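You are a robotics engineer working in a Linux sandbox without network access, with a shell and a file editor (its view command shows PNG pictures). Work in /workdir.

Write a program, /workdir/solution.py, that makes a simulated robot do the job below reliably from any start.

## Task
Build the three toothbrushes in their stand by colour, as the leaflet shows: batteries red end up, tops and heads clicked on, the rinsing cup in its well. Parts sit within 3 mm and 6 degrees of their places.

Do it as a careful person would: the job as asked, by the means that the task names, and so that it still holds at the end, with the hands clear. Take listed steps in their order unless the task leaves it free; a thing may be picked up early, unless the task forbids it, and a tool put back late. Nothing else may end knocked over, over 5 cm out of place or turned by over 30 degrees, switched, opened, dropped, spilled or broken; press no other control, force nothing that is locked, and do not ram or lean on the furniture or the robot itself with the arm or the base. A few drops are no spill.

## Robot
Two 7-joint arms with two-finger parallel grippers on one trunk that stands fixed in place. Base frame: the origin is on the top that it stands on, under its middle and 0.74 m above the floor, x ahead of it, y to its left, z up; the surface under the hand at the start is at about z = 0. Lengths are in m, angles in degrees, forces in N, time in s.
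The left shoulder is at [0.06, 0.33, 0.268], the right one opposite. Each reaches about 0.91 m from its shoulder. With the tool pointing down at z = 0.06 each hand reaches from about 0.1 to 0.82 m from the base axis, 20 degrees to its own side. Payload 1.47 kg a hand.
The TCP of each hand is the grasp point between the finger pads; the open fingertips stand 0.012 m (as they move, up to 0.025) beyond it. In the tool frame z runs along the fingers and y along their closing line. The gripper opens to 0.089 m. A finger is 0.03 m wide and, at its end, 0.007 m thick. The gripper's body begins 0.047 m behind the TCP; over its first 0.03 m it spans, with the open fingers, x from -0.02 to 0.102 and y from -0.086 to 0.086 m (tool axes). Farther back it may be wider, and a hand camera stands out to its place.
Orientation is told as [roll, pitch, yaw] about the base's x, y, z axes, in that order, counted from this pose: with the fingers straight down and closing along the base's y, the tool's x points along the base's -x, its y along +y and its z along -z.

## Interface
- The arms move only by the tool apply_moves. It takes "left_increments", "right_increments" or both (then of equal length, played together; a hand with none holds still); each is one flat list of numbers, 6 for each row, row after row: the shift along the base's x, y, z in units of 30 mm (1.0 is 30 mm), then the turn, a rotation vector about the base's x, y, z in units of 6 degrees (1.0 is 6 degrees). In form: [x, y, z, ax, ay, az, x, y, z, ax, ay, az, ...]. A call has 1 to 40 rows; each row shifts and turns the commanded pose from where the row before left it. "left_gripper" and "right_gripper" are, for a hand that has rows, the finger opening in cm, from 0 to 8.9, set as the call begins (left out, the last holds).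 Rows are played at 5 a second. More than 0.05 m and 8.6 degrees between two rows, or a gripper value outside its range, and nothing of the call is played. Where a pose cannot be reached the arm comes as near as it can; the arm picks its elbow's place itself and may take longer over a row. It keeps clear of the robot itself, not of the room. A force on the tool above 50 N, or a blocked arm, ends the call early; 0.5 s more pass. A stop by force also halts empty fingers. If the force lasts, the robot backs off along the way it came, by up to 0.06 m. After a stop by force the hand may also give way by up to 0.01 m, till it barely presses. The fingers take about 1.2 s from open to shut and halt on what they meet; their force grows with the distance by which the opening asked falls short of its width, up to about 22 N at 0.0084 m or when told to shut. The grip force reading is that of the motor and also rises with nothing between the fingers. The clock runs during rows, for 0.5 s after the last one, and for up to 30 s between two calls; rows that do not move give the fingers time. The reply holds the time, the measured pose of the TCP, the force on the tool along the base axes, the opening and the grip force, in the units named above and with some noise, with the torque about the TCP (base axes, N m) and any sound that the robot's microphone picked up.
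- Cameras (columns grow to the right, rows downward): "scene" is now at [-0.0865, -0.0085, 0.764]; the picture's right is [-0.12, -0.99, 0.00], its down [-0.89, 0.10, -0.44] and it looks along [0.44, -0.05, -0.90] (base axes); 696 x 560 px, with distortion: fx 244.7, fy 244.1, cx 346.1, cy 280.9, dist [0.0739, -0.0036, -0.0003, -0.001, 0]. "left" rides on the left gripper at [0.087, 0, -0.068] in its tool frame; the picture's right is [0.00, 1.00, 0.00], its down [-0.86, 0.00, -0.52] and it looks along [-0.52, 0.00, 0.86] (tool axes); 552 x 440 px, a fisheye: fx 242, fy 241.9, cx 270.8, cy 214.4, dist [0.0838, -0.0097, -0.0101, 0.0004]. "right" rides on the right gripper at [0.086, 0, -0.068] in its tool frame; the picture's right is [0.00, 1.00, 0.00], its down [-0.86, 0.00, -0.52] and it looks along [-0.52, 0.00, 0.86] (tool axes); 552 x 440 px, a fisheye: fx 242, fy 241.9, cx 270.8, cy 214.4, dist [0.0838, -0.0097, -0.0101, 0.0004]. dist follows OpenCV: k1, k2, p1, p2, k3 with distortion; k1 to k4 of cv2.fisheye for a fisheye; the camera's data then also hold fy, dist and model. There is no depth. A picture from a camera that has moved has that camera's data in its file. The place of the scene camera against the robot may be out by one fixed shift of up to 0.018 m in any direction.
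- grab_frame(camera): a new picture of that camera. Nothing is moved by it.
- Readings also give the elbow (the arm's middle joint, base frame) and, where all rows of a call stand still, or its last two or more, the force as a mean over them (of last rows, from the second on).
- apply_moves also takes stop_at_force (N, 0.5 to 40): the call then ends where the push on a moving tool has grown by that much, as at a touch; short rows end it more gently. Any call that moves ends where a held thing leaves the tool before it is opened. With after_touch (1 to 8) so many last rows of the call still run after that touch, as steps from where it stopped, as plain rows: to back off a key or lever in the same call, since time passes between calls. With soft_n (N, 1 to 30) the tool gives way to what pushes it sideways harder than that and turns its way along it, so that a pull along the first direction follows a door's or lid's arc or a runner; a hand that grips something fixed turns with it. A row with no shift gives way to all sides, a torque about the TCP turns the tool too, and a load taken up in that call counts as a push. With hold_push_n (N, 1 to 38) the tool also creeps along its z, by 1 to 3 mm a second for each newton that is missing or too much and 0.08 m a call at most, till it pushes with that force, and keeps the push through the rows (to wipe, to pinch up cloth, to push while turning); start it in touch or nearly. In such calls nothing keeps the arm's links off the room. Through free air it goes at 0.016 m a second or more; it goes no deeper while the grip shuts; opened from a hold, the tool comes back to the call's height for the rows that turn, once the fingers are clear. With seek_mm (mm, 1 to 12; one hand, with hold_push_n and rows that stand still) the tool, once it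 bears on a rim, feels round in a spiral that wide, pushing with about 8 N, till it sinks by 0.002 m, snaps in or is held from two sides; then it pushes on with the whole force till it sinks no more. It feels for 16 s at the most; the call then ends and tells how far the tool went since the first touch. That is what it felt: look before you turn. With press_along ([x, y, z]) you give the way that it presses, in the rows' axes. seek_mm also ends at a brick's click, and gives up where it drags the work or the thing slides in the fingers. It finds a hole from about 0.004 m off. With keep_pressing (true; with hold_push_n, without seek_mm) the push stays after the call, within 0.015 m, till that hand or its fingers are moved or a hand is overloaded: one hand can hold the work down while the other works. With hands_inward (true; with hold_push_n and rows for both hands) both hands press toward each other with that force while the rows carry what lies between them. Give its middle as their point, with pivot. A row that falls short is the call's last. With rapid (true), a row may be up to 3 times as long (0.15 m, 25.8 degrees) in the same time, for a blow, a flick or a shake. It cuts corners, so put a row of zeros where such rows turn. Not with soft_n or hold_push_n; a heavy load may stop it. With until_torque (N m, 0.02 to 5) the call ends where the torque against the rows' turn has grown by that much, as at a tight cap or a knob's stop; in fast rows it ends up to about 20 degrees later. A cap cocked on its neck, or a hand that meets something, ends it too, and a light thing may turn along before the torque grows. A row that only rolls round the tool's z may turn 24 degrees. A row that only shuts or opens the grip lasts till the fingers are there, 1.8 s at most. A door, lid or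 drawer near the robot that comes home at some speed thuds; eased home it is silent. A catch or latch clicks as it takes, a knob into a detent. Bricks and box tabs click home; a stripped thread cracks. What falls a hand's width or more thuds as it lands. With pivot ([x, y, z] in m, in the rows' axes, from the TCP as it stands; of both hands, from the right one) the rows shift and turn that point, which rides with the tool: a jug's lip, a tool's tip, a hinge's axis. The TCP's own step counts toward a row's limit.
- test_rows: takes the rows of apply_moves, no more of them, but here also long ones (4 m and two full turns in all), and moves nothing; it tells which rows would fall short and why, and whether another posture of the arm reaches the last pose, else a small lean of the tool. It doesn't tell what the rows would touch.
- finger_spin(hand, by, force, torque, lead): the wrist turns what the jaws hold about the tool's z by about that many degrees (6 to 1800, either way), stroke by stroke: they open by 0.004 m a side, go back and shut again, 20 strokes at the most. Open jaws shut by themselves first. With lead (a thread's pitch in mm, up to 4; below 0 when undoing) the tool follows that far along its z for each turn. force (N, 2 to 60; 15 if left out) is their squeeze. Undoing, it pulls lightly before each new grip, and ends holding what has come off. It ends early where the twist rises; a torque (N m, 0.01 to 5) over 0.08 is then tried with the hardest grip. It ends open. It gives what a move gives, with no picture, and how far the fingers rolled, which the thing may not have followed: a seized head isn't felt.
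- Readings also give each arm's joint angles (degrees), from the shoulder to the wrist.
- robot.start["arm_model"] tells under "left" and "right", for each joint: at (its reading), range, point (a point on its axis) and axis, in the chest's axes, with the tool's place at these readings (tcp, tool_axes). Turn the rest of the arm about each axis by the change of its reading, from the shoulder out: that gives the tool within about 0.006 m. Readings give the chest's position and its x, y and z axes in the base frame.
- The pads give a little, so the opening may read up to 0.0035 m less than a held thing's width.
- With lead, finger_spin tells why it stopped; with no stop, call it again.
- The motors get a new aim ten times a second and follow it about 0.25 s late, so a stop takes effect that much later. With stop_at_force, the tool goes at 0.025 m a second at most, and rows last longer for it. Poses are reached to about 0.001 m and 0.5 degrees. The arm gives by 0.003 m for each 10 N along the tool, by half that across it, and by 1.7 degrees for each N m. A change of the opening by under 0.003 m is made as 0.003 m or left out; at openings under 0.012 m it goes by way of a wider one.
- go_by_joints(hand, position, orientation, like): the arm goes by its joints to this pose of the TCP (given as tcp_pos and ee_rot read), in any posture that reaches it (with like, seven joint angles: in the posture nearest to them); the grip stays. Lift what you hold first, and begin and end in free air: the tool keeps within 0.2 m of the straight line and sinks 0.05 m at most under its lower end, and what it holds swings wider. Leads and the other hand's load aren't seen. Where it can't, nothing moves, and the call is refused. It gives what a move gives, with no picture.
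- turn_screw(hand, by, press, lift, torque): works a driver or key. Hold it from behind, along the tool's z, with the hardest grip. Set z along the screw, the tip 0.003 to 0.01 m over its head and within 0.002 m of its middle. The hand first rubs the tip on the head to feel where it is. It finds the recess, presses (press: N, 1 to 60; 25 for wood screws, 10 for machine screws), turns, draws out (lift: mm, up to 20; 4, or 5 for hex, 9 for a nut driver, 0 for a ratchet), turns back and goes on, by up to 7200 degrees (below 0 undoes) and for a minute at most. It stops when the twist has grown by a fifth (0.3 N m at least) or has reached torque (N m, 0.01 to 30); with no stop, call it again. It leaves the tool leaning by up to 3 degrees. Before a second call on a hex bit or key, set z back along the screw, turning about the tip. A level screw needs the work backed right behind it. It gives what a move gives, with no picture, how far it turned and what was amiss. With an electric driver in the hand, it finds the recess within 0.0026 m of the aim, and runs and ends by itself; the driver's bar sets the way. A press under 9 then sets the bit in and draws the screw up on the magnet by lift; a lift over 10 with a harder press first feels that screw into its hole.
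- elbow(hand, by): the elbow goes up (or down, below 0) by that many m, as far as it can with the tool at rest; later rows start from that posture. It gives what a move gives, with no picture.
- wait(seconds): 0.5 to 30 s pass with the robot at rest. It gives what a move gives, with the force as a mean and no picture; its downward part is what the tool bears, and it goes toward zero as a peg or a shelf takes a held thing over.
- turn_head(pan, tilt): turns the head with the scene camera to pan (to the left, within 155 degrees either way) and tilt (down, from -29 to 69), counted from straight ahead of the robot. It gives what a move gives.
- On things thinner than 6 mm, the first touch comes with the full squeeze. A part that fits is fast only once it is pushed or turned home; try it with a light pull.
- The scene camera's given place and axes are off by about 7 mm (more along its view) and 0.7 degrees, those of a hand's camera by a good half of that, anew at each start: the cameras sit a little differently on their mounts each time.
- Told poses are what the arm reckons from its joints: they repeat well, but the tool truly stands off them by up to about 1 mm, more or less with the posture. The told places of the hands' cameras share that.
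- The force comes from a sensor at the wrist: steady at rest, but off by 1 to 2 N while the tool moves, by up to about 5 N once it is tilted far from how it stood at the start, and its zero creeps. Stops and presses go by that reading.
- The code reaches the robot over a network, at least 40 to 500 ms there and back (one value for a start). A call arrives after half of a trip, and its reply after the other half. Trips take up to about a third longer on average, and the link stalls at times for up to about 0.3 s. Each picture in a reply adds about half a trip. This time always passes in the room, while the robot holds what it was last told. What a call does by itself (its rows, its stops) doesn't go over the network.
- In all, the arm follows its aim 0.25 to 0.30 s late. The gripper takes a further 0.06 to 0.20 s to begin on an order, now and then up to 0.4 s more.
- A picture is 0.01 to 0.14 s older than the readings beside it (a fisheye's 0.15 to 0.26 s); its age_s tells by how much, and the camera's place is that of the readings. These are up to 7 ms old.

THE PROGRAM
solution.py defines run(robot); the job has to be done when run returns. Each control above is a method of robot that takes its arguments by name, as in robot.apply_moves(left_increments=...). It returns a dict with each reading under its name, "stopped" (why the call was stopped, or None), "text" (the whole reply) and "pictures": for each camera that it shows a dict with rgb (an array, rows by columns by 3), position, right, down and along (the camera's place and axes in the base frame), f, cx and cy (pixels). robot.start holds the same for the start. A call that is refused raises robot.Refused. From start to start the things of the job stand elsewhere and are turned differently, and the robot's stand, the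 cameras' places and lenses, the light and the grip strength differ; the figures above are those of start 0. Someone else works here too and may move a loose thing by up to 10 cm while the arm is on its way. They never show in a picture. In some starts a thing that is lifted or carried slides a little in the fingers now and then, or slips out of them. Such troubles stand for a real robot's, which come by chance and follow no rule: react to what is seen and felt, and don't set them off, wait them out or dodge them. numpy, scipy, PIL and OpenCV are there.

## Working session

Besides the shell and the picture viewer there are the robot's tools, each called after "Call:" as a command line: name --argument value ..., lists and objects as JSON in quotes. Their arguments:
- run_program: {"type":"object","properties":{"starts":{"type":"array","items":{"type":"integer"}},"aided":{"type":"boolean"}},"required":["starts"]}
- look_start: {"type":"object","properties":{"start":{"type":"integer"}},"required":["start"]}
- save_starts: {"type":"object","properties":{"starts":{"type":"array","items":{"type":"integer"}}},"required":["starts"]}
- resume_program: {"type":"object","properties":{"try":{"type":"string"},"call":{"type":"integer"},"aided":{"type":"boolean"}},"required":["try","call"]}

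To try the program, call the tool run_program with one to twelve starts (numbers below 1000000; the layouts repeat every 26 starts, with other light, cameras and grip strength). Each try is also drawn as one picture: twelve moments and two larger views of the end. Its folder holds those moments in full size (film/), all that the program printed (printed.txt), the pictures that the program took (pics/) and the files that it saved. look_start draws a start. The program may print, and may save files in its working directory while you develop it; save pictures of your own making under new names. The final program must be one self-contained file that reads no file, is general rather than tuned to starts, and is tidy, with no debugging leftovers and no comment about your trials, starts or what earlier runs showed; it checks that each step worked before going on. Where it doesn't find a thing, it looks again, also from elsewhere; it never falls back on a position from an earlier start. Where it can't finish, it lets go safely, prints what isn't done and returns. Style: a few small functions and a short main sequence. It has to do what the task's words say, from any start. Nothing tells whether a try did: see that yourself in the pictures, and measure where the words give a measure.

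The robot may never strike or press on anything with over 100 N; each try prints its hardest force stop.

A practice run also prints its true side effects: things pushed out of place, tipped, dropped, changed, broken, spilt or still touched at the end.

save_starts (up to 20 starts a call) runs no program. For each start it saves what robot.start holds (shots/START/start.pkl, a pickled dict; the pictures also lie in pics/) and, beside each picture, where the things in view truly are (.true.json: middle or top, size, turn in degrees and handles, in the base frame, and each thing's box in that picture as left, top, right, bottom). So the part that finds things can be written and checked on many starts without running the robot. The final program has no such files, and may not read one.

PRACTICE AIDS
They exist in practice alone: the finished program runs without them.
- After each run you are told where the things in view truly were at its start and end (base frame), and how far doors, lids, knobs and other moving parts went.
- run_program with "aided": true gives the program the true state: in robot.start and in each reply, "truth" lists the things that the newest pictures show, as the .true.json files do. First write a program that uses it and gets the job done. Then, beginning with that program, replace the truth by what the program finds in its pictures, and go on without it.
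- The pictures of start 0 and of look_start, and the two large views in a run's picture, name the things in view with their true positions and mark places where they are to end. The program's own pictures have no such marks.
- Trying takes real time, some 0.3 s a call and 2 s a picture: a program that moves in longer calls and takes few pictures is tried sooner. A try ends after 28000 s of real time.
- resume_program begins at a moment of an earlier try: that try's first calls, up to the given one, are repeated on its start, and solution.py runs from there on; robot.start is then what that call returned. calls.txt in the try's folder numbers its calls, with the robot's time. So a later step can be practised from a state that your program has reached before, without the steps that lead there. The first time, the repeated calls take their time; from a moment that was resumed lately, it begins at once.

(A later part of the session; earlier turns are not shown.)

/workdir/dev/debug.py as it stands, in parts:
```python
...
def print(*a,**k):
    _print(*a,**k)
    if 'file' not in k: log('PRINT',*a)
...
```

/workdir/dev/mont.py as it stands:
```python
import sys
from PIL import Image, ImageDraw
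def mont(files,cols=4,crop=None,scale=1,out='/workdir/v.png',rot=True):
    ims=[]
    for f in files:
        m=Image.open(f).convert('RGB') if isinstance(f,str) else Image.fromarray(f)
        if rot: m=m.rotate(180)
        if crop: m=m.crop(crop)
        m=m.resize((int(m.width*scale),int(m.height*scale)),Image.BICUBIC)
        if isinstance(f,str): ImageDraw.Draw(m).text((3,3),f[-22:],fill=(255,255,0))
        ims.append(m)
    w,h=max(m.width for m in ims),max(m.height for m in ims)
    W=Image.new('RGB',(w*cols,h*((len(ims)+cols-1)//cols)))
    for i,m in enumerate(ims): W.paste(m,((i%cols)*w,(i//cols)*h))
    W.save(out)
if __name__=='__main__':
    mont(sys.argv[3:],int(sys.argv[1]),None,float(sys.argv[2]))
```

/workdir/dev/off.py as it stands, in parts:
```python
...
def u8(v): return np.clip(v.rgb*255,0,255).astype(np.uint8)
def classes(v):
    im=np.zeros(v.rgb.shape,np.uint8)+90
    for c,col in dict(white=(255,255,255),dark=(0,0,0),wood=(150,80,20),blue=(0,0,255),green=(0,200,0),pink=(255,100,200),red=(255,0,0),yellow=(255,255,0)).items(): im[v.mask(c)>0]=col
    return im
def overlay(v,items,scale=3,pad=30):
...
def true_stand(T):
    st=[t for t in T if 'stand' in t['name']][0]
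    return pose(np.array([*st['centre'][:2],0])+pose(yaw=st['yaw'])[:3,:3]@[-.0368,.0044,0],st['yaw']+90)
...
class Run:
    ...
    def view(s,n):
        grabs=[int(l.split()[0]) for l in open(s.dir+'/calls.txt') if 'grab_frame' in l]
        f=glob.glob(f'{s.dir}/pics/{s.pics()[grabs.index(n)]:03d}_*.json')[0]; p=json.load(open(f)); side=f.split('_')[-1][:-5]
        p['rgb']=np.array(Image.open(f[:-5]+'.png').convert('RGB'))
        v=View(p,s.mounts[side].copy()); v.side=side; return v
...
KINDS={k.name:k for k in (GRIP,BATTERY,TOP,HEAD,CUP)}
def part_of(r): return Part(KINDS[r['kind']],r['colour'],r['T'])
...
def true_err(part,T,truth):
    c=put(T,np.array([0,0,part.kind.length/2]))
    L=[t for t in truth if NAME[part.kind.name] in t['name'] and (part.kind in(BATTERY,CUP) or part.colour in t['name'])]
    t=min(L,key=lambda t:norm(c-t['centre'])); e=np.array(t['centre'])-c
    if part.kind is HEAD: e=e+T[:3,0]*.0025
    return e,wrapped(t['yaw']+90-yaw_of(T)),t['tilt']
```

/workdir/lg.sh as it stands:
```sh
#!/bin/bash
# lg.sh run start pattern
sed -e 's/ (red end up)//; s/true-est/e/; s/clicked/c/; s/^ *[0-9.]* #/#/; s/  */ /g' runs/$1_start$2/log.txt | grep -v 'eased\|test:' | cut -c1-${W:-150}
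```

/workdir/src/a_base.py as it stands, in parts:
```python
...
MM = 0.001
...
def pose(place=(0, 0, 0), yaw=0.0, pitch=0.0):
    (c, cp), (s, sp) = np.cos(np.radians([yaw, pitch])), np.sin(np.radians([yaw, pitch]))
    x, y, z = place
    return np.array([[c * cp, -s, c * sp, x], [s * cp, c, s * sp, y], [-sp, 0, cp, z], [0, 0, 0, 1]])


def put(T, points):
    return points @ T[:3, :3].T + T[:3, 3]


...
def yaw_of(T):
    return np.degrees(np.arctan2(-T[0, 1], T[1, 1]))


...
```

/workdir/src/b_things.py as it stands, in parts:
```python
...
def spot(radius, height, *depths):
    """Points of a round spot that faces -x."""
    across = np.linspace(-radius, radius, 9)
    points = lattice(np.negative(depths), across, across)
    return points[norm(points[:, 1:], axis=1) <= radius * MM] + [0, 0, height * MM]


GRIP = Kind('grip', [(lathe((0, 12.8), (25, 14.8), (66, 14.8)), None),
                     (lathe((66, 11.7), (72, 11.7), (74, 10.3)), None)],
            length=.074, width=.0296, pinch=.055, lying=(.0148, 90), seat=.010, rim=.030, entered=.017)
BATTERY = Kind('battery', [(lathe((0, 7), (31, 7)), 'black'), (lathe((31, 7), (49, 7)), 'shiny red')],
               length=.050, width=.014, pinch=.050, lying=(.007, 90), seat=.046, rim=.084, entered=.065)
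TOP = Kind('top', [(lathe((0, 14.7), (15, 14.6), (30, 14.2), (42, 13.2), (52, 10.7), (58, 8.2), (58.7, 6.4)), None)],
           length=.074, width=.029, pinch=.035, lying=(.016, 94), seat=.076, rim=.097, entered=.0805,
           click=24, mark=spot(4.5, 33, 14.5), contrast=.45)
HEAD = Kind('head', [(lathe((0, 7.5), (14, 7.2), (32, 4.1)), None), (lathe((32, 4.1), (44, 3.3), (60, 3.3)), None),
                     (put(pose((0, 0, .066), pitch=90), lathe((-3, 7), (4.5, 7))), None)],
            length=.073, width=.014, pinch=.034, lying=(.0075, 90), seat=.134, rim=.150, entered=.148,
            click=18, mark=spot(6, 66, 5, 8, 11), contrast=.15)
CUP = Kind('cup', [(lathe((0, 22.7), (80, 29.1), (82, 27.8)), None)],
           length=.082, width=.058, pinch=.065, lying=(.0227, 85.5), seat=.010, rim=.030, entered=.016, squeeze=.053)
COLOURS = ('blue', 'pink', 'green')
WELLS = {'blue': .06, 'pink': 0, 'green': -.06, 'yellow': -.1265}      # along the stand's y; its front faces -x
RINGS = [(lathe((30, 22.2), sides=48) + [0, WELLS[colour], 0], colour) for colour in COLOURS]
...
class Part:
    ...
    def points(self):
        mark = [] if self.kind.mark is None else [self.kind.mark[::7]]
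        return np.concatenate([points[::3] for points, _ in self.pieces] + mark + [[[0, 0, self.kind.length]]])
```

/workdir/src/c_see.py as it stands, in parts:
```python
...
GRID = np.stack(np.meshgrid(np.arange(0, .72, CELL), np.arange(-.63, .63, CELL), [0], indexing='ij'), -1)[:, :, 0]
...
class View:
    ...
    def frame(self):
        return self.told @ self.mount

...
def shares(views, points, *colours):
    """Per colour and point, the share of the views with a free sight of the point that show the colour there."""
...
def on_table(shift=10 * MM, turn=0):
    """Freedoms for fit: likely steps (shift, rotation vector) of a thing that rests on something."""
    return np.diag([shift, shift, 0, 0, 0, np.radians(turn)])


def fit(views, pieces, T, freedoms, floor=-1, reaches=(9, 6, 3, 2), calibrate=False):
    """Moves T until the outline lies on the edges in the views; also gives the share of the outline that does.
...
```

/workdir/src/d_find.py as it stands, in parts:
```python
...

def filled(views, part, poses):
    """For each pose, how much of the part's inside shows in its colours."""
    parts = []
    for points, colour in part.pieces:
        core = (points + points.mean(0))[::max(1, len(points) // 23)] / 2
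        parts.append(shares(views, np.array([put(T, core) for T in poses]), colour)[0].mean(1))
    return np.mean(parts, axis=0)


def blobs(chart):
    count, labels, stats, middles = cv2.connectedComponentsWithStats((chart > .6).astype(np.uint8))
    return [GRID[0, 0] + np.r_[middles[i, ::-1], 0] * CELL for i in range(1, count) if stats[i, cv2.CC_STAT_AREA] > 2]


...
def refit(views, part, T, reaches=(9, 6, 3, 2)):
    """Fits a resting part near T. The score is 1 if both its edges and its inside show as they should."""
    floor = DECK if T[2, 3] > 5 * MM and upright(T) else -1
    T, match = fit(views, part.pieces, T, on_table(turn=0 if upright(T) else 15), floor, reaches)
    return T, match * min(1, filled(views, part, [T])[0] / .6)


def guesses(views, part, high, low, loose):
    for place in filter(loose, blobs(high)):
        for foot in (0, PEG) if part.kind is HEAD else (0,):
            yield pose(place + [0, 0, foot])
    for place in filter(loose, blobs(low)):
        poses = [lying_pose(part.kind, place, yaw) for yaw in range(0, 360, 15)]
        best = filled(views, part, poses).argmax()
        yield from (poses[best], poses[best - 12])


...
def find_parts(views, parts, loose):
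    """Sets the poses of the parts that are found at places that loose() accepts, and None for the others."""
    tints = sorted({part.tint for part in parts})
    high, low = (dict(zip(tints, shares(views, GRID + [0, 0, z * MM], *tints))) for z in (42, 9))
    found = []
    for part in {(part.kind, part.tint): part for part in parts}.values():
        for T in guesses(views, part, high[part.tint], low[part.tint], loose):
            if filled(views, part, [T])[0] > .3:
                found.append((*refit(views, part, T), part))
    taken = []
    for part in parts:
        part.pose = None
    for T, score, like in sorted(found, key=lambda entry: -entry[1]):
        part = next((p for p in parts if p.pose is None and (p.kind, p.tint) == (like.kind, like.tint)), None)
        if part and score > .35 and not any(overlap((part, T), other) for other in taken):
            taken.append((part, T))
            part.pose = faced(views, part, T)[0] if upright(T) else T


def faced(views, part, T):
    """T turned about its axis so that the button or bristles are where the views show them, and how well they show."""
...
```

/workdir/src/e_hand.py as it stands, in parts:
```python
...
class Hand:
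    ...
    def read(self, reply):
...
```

Call:
run_program --starts '[2,3,4]' --aided true

```text
start 2: the program ran to its end; ended at 1359 s after 723 calls; force stops 0; side effects: none; picture: runs/016_start2/film.png
truly, at the start (base frame, m): toothbrush stand middle [0.307, 0.04, 0.015], turned 91.0 degrees; rinsing cup middle [0.135, -0.432, 0.041], turned 21.0 degrees; blue brush grip middle [0.123, 0.075, 0.037], turned 117.0 degrees; battery middle [0.344, -0.205, 0.025], turned 149.0 degrees; pink brush grip middle [0.14, 0.178, 0.037], turned -168.0 degrees; battery middle [0.426, -0.143, 0.025], turned -54.0 degrees; green brush grip middle [0.181, 0.24, 0.037], turned -175.0 degrees; battery middle [0.54, -0.363, 0.025], turned 17.0 degrees; blue motor top middle [0.394, 0.363, 0.014], turned -65.0 degrees; blue brush head middle [0.448, -0.364, 0.054], turned -66.0 degrees; pink motor top middle [0.472, -0.041, 0.014], turned -127.0 degrees; pink brush head middle [0.468, -0.41, 0.054], turned -66.0 degrees; green motor top middle [0.429, 0.111, 0.014], turned 73.0 degrees; green brush head middle [0.428, -0.318, 0.054], turned -66.0 degrees; parts block middle [0.424, -0.375, 0.016], turned -66.0 degrees; leaflet middle [0.641, -0.112, 0.133], turned -87.0 degrees
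truly, at the end (base frame, m): toothbrush stand middle [0.307, 0.04, 0.015], turned 91.0 degrees; rinsing cup middle [0.135, -0.432, 0.041], turned 21.0 degrees; blue brush grip middle [0.304, -0.057, 0.047], turned 133.0 degrees; battery middle [0.304, 0.003, 0.071], turned 176.0 degrees; pink brush grip middle [0.303, 0.003, 0.047], turned -178.0 degrees; battery middle [0.303, 0.063, 0.071], turned -27.0 degrees; green brush grip middle [0.303, 0.063, 0.047], turned 152.0 degrees; blue motor top middle [0.304, -0.057, 0.113], turned 92.0 degrees; blue brush head middle [0.448, -0.364, 0.054], turned -66.0 degrees; pink motor top middle [0.372, 0.499, 0.014], turned 18.0 degrees; pink brush head middle [0.468, -0.41, 0.054], turned -66.0 degrees; green motor top middle [0.429, 0.111, 0.014], turned 73.0 degrees; green brush head middle [0.428, -0.318, 0.054], turned -66.0 degrees; parts block middle [0.424, -0.375, 0.016], turned -66.0 degrees
the pink top slipped out of the fingers; looking again
the pink top is not where it was; looking again
the pink top is not where it was; looking again
the pink top is not where it was; looking again
the pink top is not where it was; looking again
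the pink top is not where it was; looking again
the pink top is not where it was; looking again
not done: ['pink top', 'green top', 'blue head', 'pink head', 'green head', 'yellow cup']

start 3: the program ran to its end; ended at 1633 s after 901 calls; force stops 0; side effects: none; picture: runs/016_start3/film.png
truly, at the start (base frame, m): toothbrush stand middle [0.275, 0.072, 0.015], turned 89.0 degrees; rinsing cup middle [0.272, -0.187, 0.041], turned 68.0 degrees; blue brush grip middle [0.464, 0.11, 0.037], turned 106.0 degrees; battery middle [0.435, -0.249, 0.025], turned 51.0 degrees; pink brush grip middle [0.482, 0.17, 0.037], turned -71.0 degrees; battery middle [0.41, -0.187, 0.025], turned -55.0 degrees; green brush grip middle [0.196, 0.45, 0.037], turned 37.0 degrees; battery middle [0.17, -0.071, 0.025], turned 76.0 degrees; blue motor top middle [0.276, 0.357, 0.014], turned 158.0 degrees; blue brush head middle [0.486, -0.067, 0.054], turned -110.0 degrees; pink motor top middle [0.381, 0.206, 0.014], turned -45.0 degrees; pink brush head middle [0.469, -0.115, 0.054], turned -110.0 degrees; green motor top middle [0.469, 0.396, 0.014], turned -141.0 degrees; green brush head middle [0.503, -0.02, 0.054], turned -110.0 degrees; parts block middle [0.461, -0.059, 0.016], turned -110.0 degrees; leaflet middle [0.659, 0.102, 0.133], turned -89.0 degrees
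truly, at the end (base frame, m): toothbrush stand middle [0.274, 0.072, 0.015], turned 89.0 degrees; rinsing cup middle [0.272, -0.187, 0.041], turned 68.0 degrees; blue brush grip middle [0.268, -0.025, 0.047], turned 76.0 degrees; pink brush grip middle [0.269, 0.035, 0.047], turned -92.0 degrees; green brush grip middle [0.271, 0.094, 0.047], turned -88.0 degrees; blue motor top middle [0.268, -0.025, 0.113], turned 87.0 degrees; blue brush head middle [0.269, -0.025, 0.171], turned 90.0 degrees; pink motor top middle [0.269, 0.035, 0.113], turned 89.0 degrees; pink brush head middle [0.271, 0.035, 0.171], turned 89.0 degrees; green motor top middle [0.271, 0.094, 0.113], turned 88.0 degrees; green brush head middle [0.339, 0.055, 0.024], turned -30.0 degrees
the green head slipped out of the fingers; looking again
the green head is not where it was; looking again
the green head is not where it was; looking again
the green head is not where it was; looking again
the green head is not where it was; looking again
the green head is not where it was; looking again
the green head is not where it was; looking again
not done: ['green head', 'yellow cup']

start 4: the program ran to its end; ended at 1555 s after 921 calls; force stops 0; side effects: none; picture: runs/016_start4/film.png
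truly, at the start (base frame, m): toothbrush stand middle [0.198, -0.062, 0.015], turned 14.0 degrees; rinsing cup middle [0.129, -0.43, 0.041], turned -29.0 degrees; blue brush grip middle [0.223, 0.061, 0.037], turned -29.0 degrees; battery middle [0.532, -0.085, 0.025], turned 5.0 degrees; pink brush grip middle [0.384, 0.004, 0.037], turned -16.0 degrees; battery middle [0.419, -0.346, 0.025], turned -155.0 degrees; green brush grip middle [0.479, 0.204, 0.037], turned 177.0 degrees; battery middle [0.327, -0.202, 0.025], turned -99.0 degrees; blue motor top middle [0.402, 0.274, 0.014], turned 41.0 degrees; blue brush head middle [0.535, -0.282, 0.054], turned -101.0 degrees; pink motor top middle [0.351, 0.079, 0.014], turned -52.0 degrees; pink brush head middle [0.525, -0.331, 0.054], turned -101.0 degrees; green motor top middle [0.3, 0.132, 0.014], turned 106.0 degrees; green brush head middle [0.544, -0.232, 0.054], turned -101.0 degrees; parts block middle [0.509, -0.277, 0.016], turned -101.0 degrees; leaflet middle [0.663, 0.066, 0.133], turned -89.0 degrees
truly, at the end (base frame, m): toothbrush stand middle [0.198, -0.062, 0.015], turned 14.0 degrees; rinsing cup middle [0.129, -0.43, 0.041], turned -29.0 degrees; blue brush grip middle [0.103, -0.081, 0.047], turned -20.0 degrees; battery middle [0.162, -0.067, 0.071], turned 47.0 degrees; pink brush grip middle [0.161, -0.067, 0.047], turned 13.0 degrees; green brush grip middle [0.22, -0.052, 0.047], turned 131.0 degrees; battery middle [0.219, -0.052, 0.071], turned -71.0 degrees; blue motor top middle [0.103, -0.081, 0.113], turned 9.0 degrees; blue brush head middle [0.535, -0.282, 0.054], turned -101.0 degrees; pink motor top middle [0.351, 0.079, 0.014], turned -52.0 degrees; pink brush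 head middle [0.525, -0.331, 0.054], turned -101.0 degrees; green motor top middle [0.3, 0.132, 0.014], turned 106.0 degrees; green brush head middle [0.544, -0.232, 0.054], turned -101.0 degrees; parts block middle [0.509, -0.277, 0.016], turned -101.0 degrees
the pink top is nowhere to be seen; looking again
the pink top is nowhere to be seen; looking again
the pink top is not where it was; looking again
the pink top is nowhere to be seen; looking again
the pink top is not where it was; looking again
the pink top is nowhere to be seen; looking again
the pink top is not where it was; looking again
not done: ['pink top', 'green top', 'blue head', 'pink head', 'green head', 'yellow cup']
```

```bash
cd /workdir; ./lg.sh 016 2 | sed -n '/PLAN blue top/,$p' | head -60
```

```text
#265 PLAN blue top left cost 3.9 from (39.3 36.7 3.1) tw 130 p -40 to (39.1 41.5 3.3) tw 72 p 54
#269 relocated blue top 0.96 (378.6 398.2 16.0) e (-0.1 -1.7 0.6) tilt 94
#277 set foot (399.9 400.5 -2.8) Fz -0.5 o 30.0
#289 relocated blue top 0.97 (399.8 402.9 0.0) e (0.2 -1.9 0.0) tilt 0 dyaw 0
#289 faced blue top 0.96 (399.8 402.9 0.0) e (0.2 -1.9 0.0) tilt 0 dyaw 1
#290 PLAN blue top left cost 0.1 from (40.0 40.3 4.5) tw 197 p -0 to (30.3 -5.6 12.1) tw 239 p -0
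#294 relocated blue top 0.88 (399.6 402.6 0.0) e (0.4 -1.6 0.0) tilt 0 dyaw 1
#302 held 0.84 o 30.0 slid (-0.7 1.3 0.1) e (-0.0 -1.2 0.2) tilt 1 dyaw 2
#302 stand 0.60 (0.1 0.1) -0.2
#309 lowered foot (303.4 -56.5 77.3) Fz 1.1 o 30.0
#310 txt: heard: snap
#310 pressed foot (304.5 -57.8 75.9) Fz 23.1 o 30.0
#317 stand 0.61 (-0.0 0.1) -0.1
#317 seated blue top 0.88 0.98 (302.9 -55.9 75.7) e (1.1 -1.1 0.3) tilt 0 dyaw 2
#327 relocated blue top 0.79 (303.9 -55.7 76.0) e (0.1 -1.3 0.0) tilt 0 dyaw 2
#327 faced blue top 0.97 (303.9 -55.7 76.0) e (0.1 -1.3 0.0) tilt 0 dyaw -0
#341 inspected pink top 0.00 (493.4 -10.2 16.0) e (0.7 -1.2 0.6) tilt 94
#342 PLAN pink top left cost 4.6 from (47.4 -3.6 3.2) tw 109 p -35 to (51.1 21.5 3.1) tw 109 p 59
#346 relocated pink top 0.88 (493.4 -10.0 16.0) e (0.5 -1.3 0.6) tilt 94
#352 txt: heard: thud | stopped in row 26 (left hand): the held thing left the tool; the commanded pose is now the measured one
#352 PRINT the pink top slipped out of the fingers; looking again
#388 call elbow right
#388 txt: right hand out of reach, approached as far as the arm can: row 1
#395 stand 0.77 (1.1 0.6) 0.0
#395 seated pink top 0.00 0.13 (302.9 4.1 76.0) e (69.1 494.9 -99.0) tilt 94 dyaw -72
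#409 PRINT the pink top is not where it was; looking again
#427 call elbow left
#427 txt: left hand out of reach, approached as far as the arm can: row 1
#449 stand 0.76 (1.4 0.5) -0.0
#449 seated pink top 0.00 0.12 (303.3 4.0 76.0) e (68.7 495.0 -99.0) tilt 94 dyaw -72
#453 call elbow left
#453 txt: left hand out of reach, approached as far as the arm can: row 1
#464 PRINT the pink top is not where it was; looking again
#503 stand 0.77 (0.8 0.6) -0.0
#503 seated pink top 0.00 0.12 (302.7 4.0 76.0) e (69.3 495.0 -99.0) tilt 94 dyaw -72
#515 call elbow left
#515 txt: left hand out of reach, approached as far as the arm can: row 1
#520 call elbow left
#520 txt: left hand out of reach, approached as far as the arm can: row 1
#536 call elbow right
#536 txt: right hand out of reach, approached as far as the arm can: row 1
#543 stand 0.78 (0.6 0.3) -0.0
#543 seated pink top 0.00 0.13 (302.6 4.1 76.0) e (69.4 494.9 -99.0) tilt 94 dyaw -72
#557 PRINT the pink top is not where it was; looking again
#575 call elbow left
#575 txt: left hand out of reach, approached as far as the arm can: row 1
#597 stand 0.77 (1.1 0.7) 0.0
#597 seated pink top 0.00 0.12 (302.8 4.2 76.0) e (69.2 494.8 -99.0) tilt 94 dyaw -72
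#611 PRINT the pink top is not where it was; looking again
#629 call elbow left
#629 txt: left hand out of reach, approached as far as the arm can: row 1
#632 call elbow right
#632 txt: right hand out of reach, approached as far as the arm can: row 1
#652 stand 0.77 (0.9 0.3) 0.0
#652 seated pink top 0.00 0.12 (302.8 4.0 76.0) e (69.2 495.0 -99.0) tilt 94 dyaw -72
#666 PRINT the pink top is not where it was; looking again
#684 call elbow left
#684 txt: left hand out of reach, approached as far as the arm can: row 1
#687 call elbow right
#687 txt: right hand out of reach, approached as far as the arm can: row 1
```

```bash
cd /workdir && grep -n grab_frame runs/016_start2/calls.txt | sed -n '40,62p' | cut -c1-60 | tr '\n' ' '; cat > dev/t15.py <<'E'
from off import *
R=Run(sys.argv[1]); V=[R.view(int(a)) for a in sys.argv[2:]]
mont([u8(v) for v in V]+[classes(v) for v in V],len(V))
E
python3 - <<'E'
import subprocess
g=[int(l.split()[0]) for l in open('/workdir/runs/016_start2/calls.txt') if 'grab_frame' in l]
print([x for x in g if 390<x<412])
E
```

```text
302:302 560.2 s grab_frame 317:317 581.9 s grab_frame 325:325 599.1 s grab_frame 332:332 613.7 s grab_frame 339:339 628.2 s grab_frame 346:346 648.0 s grab_frame 361:361 679.9 s grab_frame 364:364 684.8 s grab_frame 367:367 691.0 s grab_frame 370:370 695.7 s grab_frame 376:376 705.7 s grab_frame 379:379 710.9 s grab_frame 382:382 717.1 s grab_frame 385:385 721.7 s grab_frame 393:393 739.4 s grab_frame 400:400 755.2 s grab_frame 407:407 768.9 s grab_frame 415:415 781.9 s grab_frame 418:418 786.8 s grab_frame 421:421 793.0 s grab_frame 424:424 797.7 s grab_frame 431:431 809.3 s grab_frame 434:434 814.2 s grab_frame [393, 400, 407]
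```

```bash
cd /workdir && python3 dev/t15.py 016_start2 400 407
```

```text
(no output)
```

View /workdir/v.png

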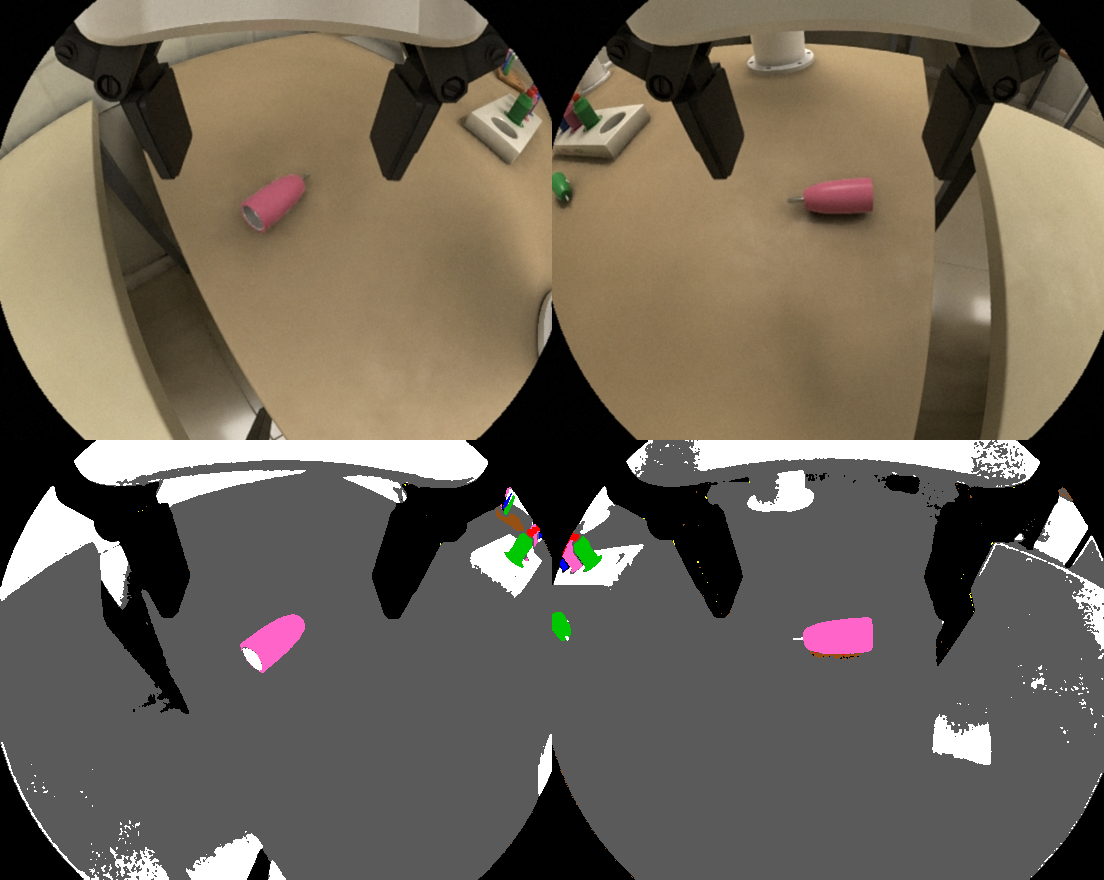

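```bash
cd /workdir && cat > dev/t16.py <<'E'
from off import *
R=Run(sys.argv[1]); p=Part(KINDS[sys.argv[2]],sys.argv[3]); V=[R.view(int(a)) for a in sys.argv[4:]]
high, low = (shares(V, GRID + [0, 0, z * MM], p.tint)[0] for z in (42, 9))
print('blobs',blobs(high),blobs(low)); ims=[]
for T in guesses(V,p,high,low,lambda x:True):
    F,sc=refit(V,p,T); print(T[:3,3]*1e3,T[:3,2],'fill %.2f'%filled(V,p,[T])[0],'->',F[:3,3]*1e3,F[:3,2],'%.2f'%sc)
E
python3 dev/t16.py 016_start2 top pink 400 407; ./lg.sh 016 4 | sed -n '/PLAN blue top/,$p' | grep -v 'elbow\|out of reach' | head -40 | tail -22;  python3 - <<'E'
g=[int(l.split()[0]) for l in open('/workdir/runs/016_start4/calls.txt') if 'grab_frame' in l]
print([x for x in g if 330<x<520])
E
```

```text
blobs [array([0.34, 0.53, 0.  ]), array([0.4, 0.5, 0. ])] [array([ 0.29, -0.07,  0.  ]), array([0.37, 0.51, 0.  ])]
[340.57 529.57   0.  ] [0. 0. 1.] fill 0.35 -> [347.61 522.31   0.  ] [0. 0. 1.] 0.07
[404.25 501.75   0.  ] [0. 0. 1.] fill 0.23 -> [402.97 501.98   0.  ] [0. 0. 1.] 0.03
[304.38 -96.84  16.  ] [-0.5   0.86 -0.07] fill 0.47 -> [ 308.94 -109.44   16.  ] [-0.65  0.76 -0.07] 0.15
[274.78 -45.58  16.  ] [ 0.5  -0.86 -0.07] fill 0.33 -> [265.67 -47.6   16.  ] [ 0.39 -0.92 -0.07] 0.06
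[350.52 485.27  16.  ] [ 0.71  0.71 -0.07] fill 1.00 -> [366.23 471.54  16.  ] [ 0.15  0.99 -0.07] 0.20
[392.38 527.13  16.  ] [-0.71 -0.71 -0.07] fill 1.00 -> [383.55 535.97  16.  ] [-0.27 -0.96 -0.07] 0.16
#342 faced blue top 0.79 (103.1 -82.9 76.0) e (-0.1 1.9 0.0) tilt 0 dyaw -5
#343 PLAN blue top right cost 3.5 from (10.3 -8.3 12.1) tw 300 p -0 to (10.3 -8.3 12.1) tw 306 p -0
#344 posture right [-0.2018, -0.198, 0.3201] [-21. -88. 35. 132. 45. 126. 51.]
#348 relocated blue top 0.53 (103.4 -82.4 76.0) e (-0.4 1.4 0.0) tilt 0 dyaw -5
#367 relocated blue top 0.67 (103.2 -82.1 76.0) e (-0.2 1.1 -0.0) tilt 0 dyaw -5
#367 faced blue top 0.70 (103.2 -82.1 76.0) e (-0.2 1.1 -0.0) tilt 0 dyaw -7
#409 stand 0.84 (0.1 -0.9) -0.1
#409 seated pink top 0.00 0.20 (162.0 -68.9 76.0) e (189.0 147.9 -99.0) tilt 94 dyaw -66
#452 stand 0.87 (-0.1 -0.4) -0.2
#452 seated pink top 0.00 0.19 (162.0 -68.7 76.0) e (189.0 147.7 -99.0) tilt 94 dyaw -66
#452 PRINT the pink top is nowhere to be seen; looking again
#494 stand 0.85 (0.0 -0.8) -0.1
#494 seated pink top 0.00 0.19 (162.1 -68.9 76.0) e (188.9 147.9 -99.0) tilt 94 dyaw -66
#537 stand 0.88 (-0.1 -0.2) -0.3
#537 seated pink top 0.00 0.19 (162.0 -68.7 76.0) e (189.0 147.7 -99.0) tilt 94 dyaw -66
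#537 PRINT the pink top is nowhere to be seen; looking again
#580 stand 0.86 (-0.0 -0.9) -0.2
#580 seated pink top 0.00 0.19 (162.1 -68.8 76.0) e (188.9 147.8 -99.0) tilt 94 dyaw -66
#623 stand 0.87 (-0.0 -0.7) -0.3
#623 seated pink top 0.00 0.19 (162.0 -68.9 76.0) e (189.0 147.9 -99.0) tilt 94 dyaw -66
#637 PRINT the pink top is not where it was; looking again
#679 stand 0.84 (-0.1 -0.4) -0.2
[339, 348, 364, 373, 376, 379, 382, 389, 392, 395, 398, 406, 413, 416, 419, 423, 430, 433, 436, 440, 449, 458, 461, 464, 467, 474, 477, 480, 483, 491, 498, 501, 504, 508, 515, 518]
```

```bash
cd /workdir && cat > dev/t14.py <<'E'
from off import *
ims=[]
for n in sys.argv[2:]:
  R=Run(n)
  for r in R.rec:
    if r['tag']=='faced' and r['kind']==sys.argv[1]:
        v=R.view(r['pic']); p=part_of(r); T,sc=refit([v],p,r['T']); F,fs=faced([v],p,T); e=true_err(p,F,r['truth'])[1]
        im=overlay(v,[(p.pieces,T),([(p.kind.mark+np.random.randn(*p.kind.mark.shape)*1e-5,'x')],F)],scale=3,pad=16).copy()
        cv2.putText(im,f'{e:.0f} {fs:.2f} {sc:.2f}',(2,12),0,.45,(0,255,255),1); ims.append(im)
mont(ims,7,rot=False)
E
python3 dev/t14.py top 016_start2 016_start3 016_start4
```

```text
(no output)
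```

View /workdir/v.png

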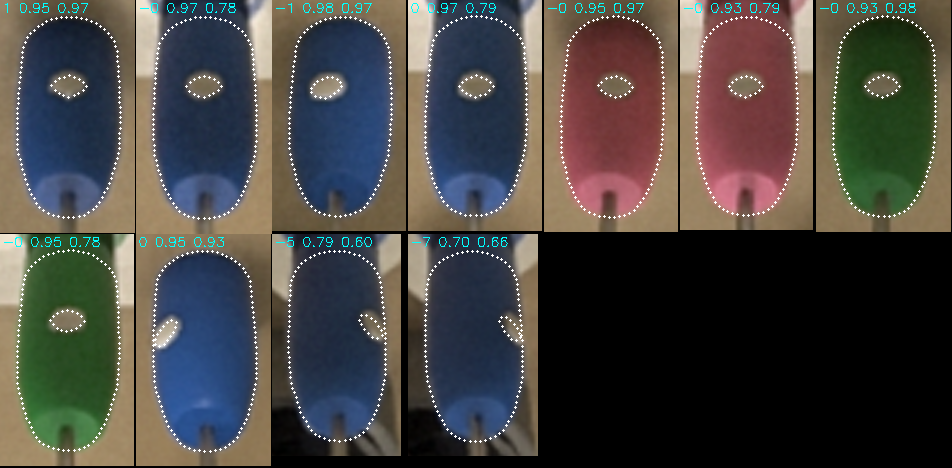

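```bash
cd /workdir && cat > dev/t17.py <<'E'
from off import *
D=[]
for n in sys.argv[1:]:
  R=Run(n)
  for pr,r in zip(R.rec,R.rec[1:]):
    if r['tag'] in('seen','faced','seated') and r['kind']=='top' and r['T'][2,2]>.9 and (pr['pic']!=r['pic'] or r['tag']!='seen'):
        v=R.view(r['pic']); p=part_of(r); T,sc=refit([v],p,r['T'])
        if sc<.4: continue
        row=[]
        for d in (14,14.5,15,15.5,16):
            TOP.mark=spot(4.5,33,d); F,fs=faced([v],p,T); row.append(true_err(p,F,r['truth'])[1])
        s=put(inv(F),v.frame[:3,3])-[0,0,.033]
        if fs>.45: D.append([np.degrees(np.arctan2(-s[1],-s[0])),np.degrees(np.arctan2(s[2],norm(s[:2]))),fs,sc]+row)
D=np.array(sorted(D)); D=D[abs(D[:,0])>12]; print(np.round(D,1))
E
python3 dev/t17.py 016_start2 016_start3 016_start4 014_start1 014_start2 014_start3 014_start7
```

```text
[[-41.   48.7   0.8   0.9  -0.7   0.1   1.2   2.6   4.1]
 [-40.5  61.3   0.6   0.9   1.5   0.9   0.   -1.1  -1.6]
 [-38.6  61.    0.7   0.7   0.8   0.8   0.8   0.7   0.6]
 [-33.4  59.9   0.7   0.9   1.4   0.8   0.1  -0.6  -1.4]
 [-32.1  59.5   0.7   0.8   2.6   3.9   5.4   6.4   6.9]
 [-29.8  60.5   0.8   0.8   1.8   2.7   3.6   4.6   5.2]
 [-29.3  59.5   0.6   0.8   0.8   0.8   1.1   1.7   2.5]
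 [-19.5  59.4   0.9   0.8   1.2   1.1   0.8   0.5   0.2]
 [-15.2  48.    0.9   1.   -1.   -0.8  -0.5  -0.3   0. ]
 [ 17.8  59.5   0.8   1.    0.2   0.1   0.2   0.2   0.1]
 [ 20.8  72.4   0.5   0.6  -0.1  -0.9  -2.2  -2.8  -1.3]
 [ 23.7  59.1   0.8   0.8  -0.9  -0.7  -0.7  -1.1  -1.8]
 [ 25.3  59.2   0.7   0.8  -0.1  -0.   -0.2  -0.9  -1.8]
 [ 25.7  59.8   0.6   0.7   1.1   0.4  -0.4  -1.4  -2.7]
 [ 26.6  59.9   0.9   0.6  -4.3  -3.8  -3.9  -4.   -4.3]
 [ 29.9  59.8   0.9   0.9  -1.8  -1.1  -0.9  -0.7  -0.3]
 [ 31.6  60.6   0.6   1.   -2.5  -2.1  -2.3  -3.   -3.8]
 [ 36.6  48.1   0.7   0.6  -3.   -4.7  -6.4  -8.   -9.4]
 [ 40.   48.2   0.6   0.7  -4.8  -6.9  -9.1 -11.  -12.5]]
```

```bash
cd /workdir && python3 - <<'E'
def sub(p,a,b):
    s=open(p).read(); assert s.count(a)==1,(p,a,s.count(a)); open(p,'w').write(s.replace(a,b))
p='src/d_find.py'
sub(p,'''def filled(views, part, poses):
    """For each pose, how much of the part's inside shows in its colours."""''','''def filled(views, part, poses, size=.5):
    """For each pose, how much of the part's core (its body scaled by size) shows in its colours."""''')
sub(p,"core = (points + points.mean(0))[::max(1, len(points) // 23)] / 2","core = size * points[::max(1, len(points) // 47)] + (1 - size) * points.mean(0)")
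sub(p,"best = filled(views, part, poses).argmax()","best = filled(views, part, poses, size=1).argmax()")
sub(p,"found.append((*refit(views, part, T), part))","found.append((*refit(views, part, T, (13, 9, 6, 3, 2)), part))")
sub('src/b_things.py',"spot(4.5, 33, 14.5)","spot(4.5, 33, 14.2)")
E
python3 dev/t16.py 016_start2 top pink 400 407; python3 dev/t16.py 016_start4 top pink 373 376 379 382 389 392 395 398;  python3 dev/t3.py | sed 's/bgri.*btop/btop/;s/bhea.*//'
```

```text
blobs [array([0.34, 0.53, 0.  ]), array([0.4, 0.5, 0. ])] [array([ 0.29, -0.07,  0.  ]), array([0.37, 0.51, 0.  ])]
[340.57 529.57   0.  ] [0. 0. 1.] fill 0.41 -> [347.61 522.31   0.  ] [0. 0. 1.] 0.07
[404.25 501.75   0.  ] [0. 0. 1.] fill 0.29 -> [402.97 501.98   0.  ] [0. 0. 1.] 0.03
[304.38 -45.58  16.  ] [-0.5  -0.86 -0.07] fill 0.38 -> [300.54 -45.17  16.  ] [-0.58 -0.81 -0.07] 0.11
[274.78 -96.84  16.  ] [ 0.5   0.86 -0.07] fill 0.38 -> [270.9  -97.82  16.  ] [ 0.42  0.91 -0.07] 0.23
[363.79 534.79  16.  ] [ 0.26 -0.96 -0.07] fill 1.00 -> [363.   536.09  16.  ] [ 0.25 -0.97 -0.07] 0.87
[379.11 477.61  16.  ] [-0.26  0.96 -0.07] fill 1.00 -> [374.83 480.62  16.  ] [-0.15  0.99 -0.07] 0.36
blobs [array([ 0.15, -0.07,  0.  ]), array([ 0.21, -0.07,  0.  ]), array([ 0.21, -0.05,  0.  ]), array([0.35, 0.09, 0.  ]), array([0.33, 0.12, 0.  ]), array([ 0.53, -0.33,  0.  ]), array([0.59, 0.13, 0.  ]), array([0.59, 0.23, 0.  ]), array([0.62, 0.02, 0.  ]), array([ 0.62, -0.08,  0.  ])] [array([ 0.09, -0.08,  0.  ]), array([ 0.14, -0.07,  0.  ]), array([ 0.21, -0.05,  0.  ]), array([0.34, 0.09, 0.  ]), array([ 0.53, -0.34,  0.  ]), array([ 0.54, -0.36,  0.  ]), array([ 0.66, -0.08,  0.  ]), array([0.66, 0.04, 0.  ])]
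[145.71 -73.47   0.  ] [0. 0. 1.] fill 0.92 -> [147.28 -73.75   0.  ] [0. 0. 1.] 0.15
[211.5  -66.75   0.  ] [0. 0. 1.] fill 0.21 -> [211.56 -67.24   0.  ] [0. 0. 1.] 0.02
[211.11 -51.79   0.  ] [0. 0. 1.] fill 0.66 -> [216.54 -57.28   0.  ] [0. 0. 1.] 0.02
[345.58  85.37   0.  ] [0. 0. 1.] fill 0.95 -> [346.26  88.3    0.  ] [0. 0. 1.] 0.26
[332.  118.5   0. ] [0. 0. 1.] fill 0.35 -> [337.16 109.44   0.  ] [0. 0. 1.] 0.16
[ 525.88 -332.75    0.  ] [0. 0. 1.] fill 0.96 -> [ 521.13 -339.42    0.  ] [0. 0. 1.] 0.17
[594.   125.25   0.  ] [0. 0. 1.] fill 0.22 -> [587.74 122.17   0.  ] [0. 0. 1.] 0.01
[592.36 227.73   0.  ] [0. 0. 1.] fill 0.30 -> [593.58 231.68   0.  ] [0. 0. 1.] 0.03
[619.5  24.    0. ] [0. 0. 1.] fill 0.38 -> [606.56  23.34   0.  ] [0. 0. 1.] 0.04
[621.86 -79.71   0.  ] [0. 0. 1.] fill 0.23 -> [606.35 -75.82   0.  ] [0. 0. 1.] 0.00
[ 56.61 -76.11  16.  ] [ 1.    0.   -0.07] fill 0.43 -> [ 63.56 -72.8   16.  ] [ 1.   -0.05 -0.07] 0.04
[115.81 -76.11  16.  ] [-1.    0.   -0.07] fill 0.27 -> [128.76 -71.36  16.  ] [-1.   -0.05 -0.07] 0.10
[112.72 -81.11  16.  ] [ 0.96  0.26 -0.07] fill 0.82 -> [120.18 -71.67  16.  ] [ 1.    0.07 -0.07] 0.16
[169.9  -65.79  16.  ] [-0.96 -0.26 -0.07] fill 0.75 -> [171.88 -65.66  16.  ] [-0.94 -0.34 -0.07] 0.18
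[221.27 -74.52  16.  ] [-0.5   0.86 -0.07] fill 0.21 -> [220.35 -83.01  16.  ] [-0.18  0.98 -0.07] 0.00
[191.67 -23.25  16.  ] [ 0.5  -0.86 -0.07] fill 0.19 -> [194.73 -20.85  16.  ] [ 0.59 -0.8  -0.07] 0.00
[330.1  115.48  16.  ] [ 0.5  -0.86 -0.07] fill 1.00 -> [334.8  110.86  16.  ] [ 0.43 -0.9  -0.07] 0.92
[359.7   64.21  16.  ] [-0.5   0.86 -0.07] fill 1.00 -> [360.86  64.46  16.  ] [-0.54  0.84 -0.07] 0.51
[ 517.02 -309.82   16.  ] [ 0.5  -0.86 -0.07] fill 0.52 -> [ 522.1  -299.02   16.  ] [ 0.37 -0.93 -0.07] 0.08
[ 546.62 -361.09   16.  ] [-0.5   0.86 -0.07] fill 0.41 -> [ 547.41 -357.63   16.  ] [-0.39  0.92 -0.07] 0.07
[ 559.   -384.43   16.  ] [-0.5   0.86 -0.07] fill 0.40 -> [ 563.81 -387.96   16.  ] [-0.55  0.83 -0.07] 0.10
[ 529.4  -333.17   16.  ] [ 0.5  -0.86 -0.07] fill 0.36 -> [ 535.6  -333.84   16.  ] [ 0.42 -0.9  -0.07] 0.08
[687.09 -71.84  16.  ] [-0.96 -0.26 -0.07] fill 0.09 -> [682.13 -75.04  16.  ] [-0.96 -0.29 -0.07] 0.00
[629.91 -87.16  16.  ] [ 0.96  0.26 -0.07] fill 0.11 -> [631.88 -91.27  16.  ] [ 0.95  0.3  -0.07] 0.01
[676.93  60.93  16.  ] [-0.71 -0.71 -0.07] fill 0.19 -> [675.56  58.    16.  ] [-0.72 -0.69 -0.07] 0.02
[635.07  19.07  16.  ] [ 0.71  0.71 -0.07] fill 0.15 -> [636.52  21.65  16.  ] [ 0.7   0.71 -0.07] 0.01
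1 6.1 btop 2.1,-1.9 y-0 | ptop 1.3,-1.4 y0 | gtop 2.2,-1.8 y-0 | 
2 5.7 btop -0.0,1.8 y-0 | ptop -0.8,1.4 y0 | gtop -0.1,1.8 y1 | 
4 7.3 btop -0.1,-1.6 y0 | ptop -0.2,-1.2 y-12 | gtop -0.0,-1.9 y65 | 
6 6.4 btop 0.2,2.8 y-0 | ptop 0.8,2.2 y0 | gtop 1.4,2.2 y-0 | 
7 6.7 btop -0.5,-0.9 y-0 | ptop -0.8,-1.0 y12 | gtop 0.0,-0.8 y-173 | 
9 5.9 btop 1.2,-1.7 y0 | ptop 0.7,-1.0 y1 | gtop 1.0,-0.7 y-1 | 
13 5.6 btop -1.1,-0.1 y-0 | ptop 0.2,-0.7 y0 | gtop -0.3,-0.4 y-0 | 
21 5.5 btop 0.9,-0.3 y2 | ptop 1.4,-0.5 y1 | gtop 2.4,-0.5 y-0 | 
```

```bash
cd /workdir && ./lg.sh 016 3 | grep -v 'elbow\|out of reach' | sed -n '/PLAN green head/,$p' | head -14; python3 - <<'E'
g=[int(l.split()[0]) for l in open('/workdir/runs/016_start3/calls.txt') if 'grab_frame' in l]
print([x for x in g if 540<x<660])
E
./lg.sh 016 3 | grep 'held\|sought' | cut -c1-60
```

```text
#551 PLAN green head left cost 4.2 from (50.6 -2.0 6.2) tw 198 p -0 to (27.1 9.6 17.8) tw 47 p -0
#555 relocated green head 0.82 (506.8 -20.0 18.0) e (-1.5 -0.8 -0.5) tilt 0 dyaw -0
#563 held 0.57 o 13.6 slid (1.9 0.4 -1.1) e (-0.7 -0.9 1.1) tilt 1 dyaw 1
#563 stand 0.92 (1.0 -0.0) -0.2
#566 lowered foot (272.7 96.3 149.2) Fz 1.0 o 13.6
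#567 txt: the left tool went since the first touch: [0.0048, -0.0027, 0.0004]
#567 sought foot (278.7 92.1 149.4) Fz 6.4 o 13.6
#569 held 0.64 o 13.6 slid (0.7 0.3 -0.3) e (-0.8 -1.3 1.4) tilt 1 dyaw 1
#570 txt: heard: thud | stopped in row 6 (left hand): the held thing left the tool; the commanded pose is now the measured one
#570 PRINT the green head slipped out of the fingers; looking again
#613 stand 0.76 (1.0 0.0) 0.1
#613 seated green head 0.00 0.00 (273.1 95.7 134.0) e (63.4 -40.7 -146.5) tilt 61 dyaw -119
#627 PRINT the green head is not where it was; looking again
#667 stand 0.76 (0.8 -0.3) -0.0
[547, 555, 563, 569, 579, 582, 585, 588, 594, 597, 600, 603, 611, 618, 625, 634, 637, 640, 643, 649, 652, 655, 658]
#102 held 0.80 o 30.1 slid (0.6 -0.7 -0.4) e (-1.6 -0.1 -0.1
#126 held 0.73 o 30.1 slid (1.1 -0.3 0.7) e (-1.7 0.0 -0.3) 
#131 sought foot (270.8 34.5 10.2) Fz 7.4 o 29.1
#154 held 0.80 o 29.5 slid (1.2 1.5 -0.0) e (-2.5 1.2 0.1) t
#180 held 0.68 o 13.9 slid (0.9 -1.0 0.5) e (-1.0 -1.0 -0.6)
#203 held 0.64 o 13.9 slid (2.0 -1.0 -0.1) e (-1.7 -0.2 0.9)
#228 held 0.62 o 13.9 slid (0.9 1.3 -2.4) e (-2.3 -1.3 3.1) 
#313 held 0.81 o 30.1 slid (2.2 1.0 2.0) e (0.2 -1.2 -2.5) t
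#318 txt: the left tool went since the first touch: [0.0006,
#318 sought foot (271.6 -25.1 80.0) Fz 1.4 o 30.1
#390 held 0.93 o 29.1 slid (0.5 0.0 -3.0) e (-2.8 -0.8 0.2) 
#467 held 0.84 o 29.5 slid (0.6 -0.4 0.4) e (-2.2 -0.8 -0.4)
#506 held 0.67 o 13.6 slid (1.9 1.0 -1.7) e (-1.1 -1.3 1.6) 
#535 held 0.64 o 13.3 slid (2.0 1.0 -1.3) e (-2.0 -1.2 1.7) 
#563 held 0.57 o 13.6 slid (1.9 0.4 -1.1) e (-0.7 -0.9 1.1) 
#567 sought foot (278.7 92.1 149.4) Fz 6.4 o 13.6
#569 held 0.64 o 13.6 slid (0.7 0.3 -0.3) e (-0.8 -1.3 1.4) 
#570 txt: heard: thud | stopped in row 6 (left hand): the he
```

```bash
cd /workdir && cat > dev/t18.py <<'E'
from off import *
import collections
E=collections.defaultdict(list); ks=[GRIP,BATTERY,TOP,HEAD]
for n in sys.argv[1:]:
  R=Run(n); stand=R.stand; last=None
  for r in R.rec:
    if r['tag']!='over' or (last and r['pic']-last<9): continue
    last=r['pic']; v=R.view(r['pic']); p=part_of(r); H=r['hand']; ay=H[:3,1]; ax=np.cross(ay,[0,0,1])
    def F(z,y,x):
        fr=np.zeros((3,6)); fr[:,:3]=MM*np.array([[0,0,z],y*ay,x*ax]); return fit([v],p.pieces,r['T'],fr,p.kind.rim,(12,8,5,3,2))[0]
    holds=dict(none=r['T'],zy=F(5,2,.5),xy=F(0,2,2),all=F(3,2,1.5))
    holds['mix']=holds['xy'] if abs((holds['zy']-r['T'])[2,3])<.0025 else holds['zy']
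    w=np.array([0,WELLS[p.colour],0]); b=None
    if p.kind in (BATTERY,TOP,HEAD):
        b=Part(TOP if p.kind is HEAD else GRIP,p.colour); B=stand@pose(w+[0,0,b.kind.seat]); true=B[:3,3]+true_err(b,B,r['truth'])[0]
    else:
        try: true=put(true_stand(r['truth']),w)
        except IndexError: continue
    if norm((true-put(stand,w))[:2])>.01: continue
    built=[Part(k,c) for k in ks for c in COLOURS]; built=built[:[(q.kind,q.colour) for q in built].index((p.kind,p.colour))] if p.kind is not CUP else built
    G=RINGS+[(P+[0,WELLS[q.colour],q.kind.seat],c) for q in built if q.kind is not BATTERY for P,c in q.pieces]
    S,s=fit([v],G,stand,on_table(3*MM,turn=1),.029,(7,5,3,2)); seats=dict(asm=put(S,w),cal=put(stand,w))
    if b: seats['loc']=fit([v],b.pieces,S@pose(w+[0,0,b.kind.seat]),on_table(2*MM),b.kind.seat+.03,(4,3,2))[0][:3,3]
    for hk,T in holds.items():
        e=true_err(p,T,r['truth'])[0]
        for sk,x in seats.items():
            d=true-x-e; E[(p.kind.name,sk,hk)].append([d@ax*1e3,d@ay*1e3])
for kn in ('grip','battery','top','head'):
  for sk in('cal','asm','loc'):
    if (kn,sk,'none') in E: print(kn,sk,len(E[(kn,sk,'none')]),'  '.join(f"{hk} {np.sqrt(np.mean(np.square(E[(kn,sk,hk)]),0)).round(1)} m{np.mean(E[(kn,sk,hk)],0)[0]:.1f}" for hk in('none','zy','xy','all','mix')))
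E
python3 dev/t18.py 016_start2 016_start3 016_start4 014_start1 014_start2 014_start3 014_start7; grep -A0 '^567 ' runs/016_start3/calls.txt; grep '#567' runs/016_start3/log.txt
```

```text
grip cal 21 none [1.6 1.4] m-0.4  zy [1.1 1.2] m-0.5  xy [1.4 1.2] m-0.8  all [1.2 1.2] m-0.5  mix [1.1 1.2] m-0.6
grip asm 21 none [1.4 1.4] m-0.2  zy [0.8 0.6] m-0.3  xy [1.1 0.6] m-0.7  all [1.  0.6] m-0.4  mix [0.8 0.6] m-0.4
battery cal 21 none [1.3 1.2] m-0.5  zy [1.1 0.8] m0.3  xy [1.5 0.8] m0.9  all [3.  0.8] m2.7  mix [1.5 0.8] m0.7
battery asm 21 none [1.3 0.9] m-0.6  zy [1.1 0.6] m0.2  xy [1.4 0.6] m0.8  all [2.9 0.6] m2.6  mix [1.4 0.6] m0.7
battery loc 21 none [1.2 1.1] m-0.5  zy [1.1 0.5] m0.3  xy [1.4 0.4] m1.0  all [3.  0.5] m2.7  mix [1.3 0.5] m0.8
top cal 21 none [1.5 1.2] m-0.5  zy [1.  0.9] m-0.7  xy [1.7 1. ] m-1.2  all [0.9 0.9] m-0.8  mix [1.2 1. ] m-0.8
top asm 21 none [1.5 1.1] m-0.1  zy [0.9 0.5] m-0.3  xy [1.3 0.6] m-0.8  all [0.7 0.5] m-0.4  mix [0.9 0.5] m-0.4
top loc 21 none [1.8 1.2] m0.2  zy [1.1 0.5] m0.0  xy [1.  0.5] m-0.5  all [0.8 0.5] m-0.1  mix [0.8 0.5] m-0.1
head cal 9 none [2.6 0.7] m-1.6  zy [2.1 0.9] m-0.2  xy [1.1 0.9] m0.5  all [2.6 0.9] m2.4  mix [1.9 0.9] m0.4
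head asm 9 none [2.3 0.5] m-1.2  zy [2.  0.6] m0.1  xy [1.6 0.6] m0.9  all [3.  0.6] m2.8  mix [2.1 0.7] m0.8
head loc 9 none [2.2 0.6] m-1.1  zy [2.  0.5] m0.3  xy [1.6 0.6] m1.0  all [3.1 0.5] m2.9  mix [2.  0.5] m0.9
567 1033.9 s apply_moves
1033.9 #567    txt: the left tool went since the first touch: [0.0048, -0.0027, 0.0004]
1033.9 #567   sought foot (278.7 92.1 149.4) Fz 6.4 o 13.6
```

```bash
cd /workdir && cat > dev/t19.py <<'E'
from off import *
ims=[]
for n in sys.argv[2:]:
  R=Run(n); last=None
  for r in R.rec:
    if r['tag']!='over' or r['kind']!=sys.argv[1] or (last and r['pic']-last<9): continue
    last=r['pic']; v=R.view(r['pic']); p=part_of(r); H=r['hand']; ay=H[:3,1]; ax=np.cross(ay,[0,0,1])
    fr=np.zeros((3,6)); fr[:,:3]=MM*np.array([[0,0,0],2*ay,0*ax]); T,m=fit([v],p.pieces,r['T'],fr,p.kind.rim,(12,8,5,3,2))
    e=true_err(p,r['T'],r['truth'])[0]
    im=overlay(v,[(p.pieces,T)],scale=3,pad=25).copy(); cv2.putText(im,f'{e@ax*1e3:.1f} {e[2]*1e3:.1f} y{yaw_of(inv(H)@T):.0f}',(2,12),0,.45,(0,255,255),1); ims.append(im)
mont(ims,9,rot=False)
E
python3 dev/t19.py head 016_start3 014_start1 014_start7
```

```text
(no output)
```

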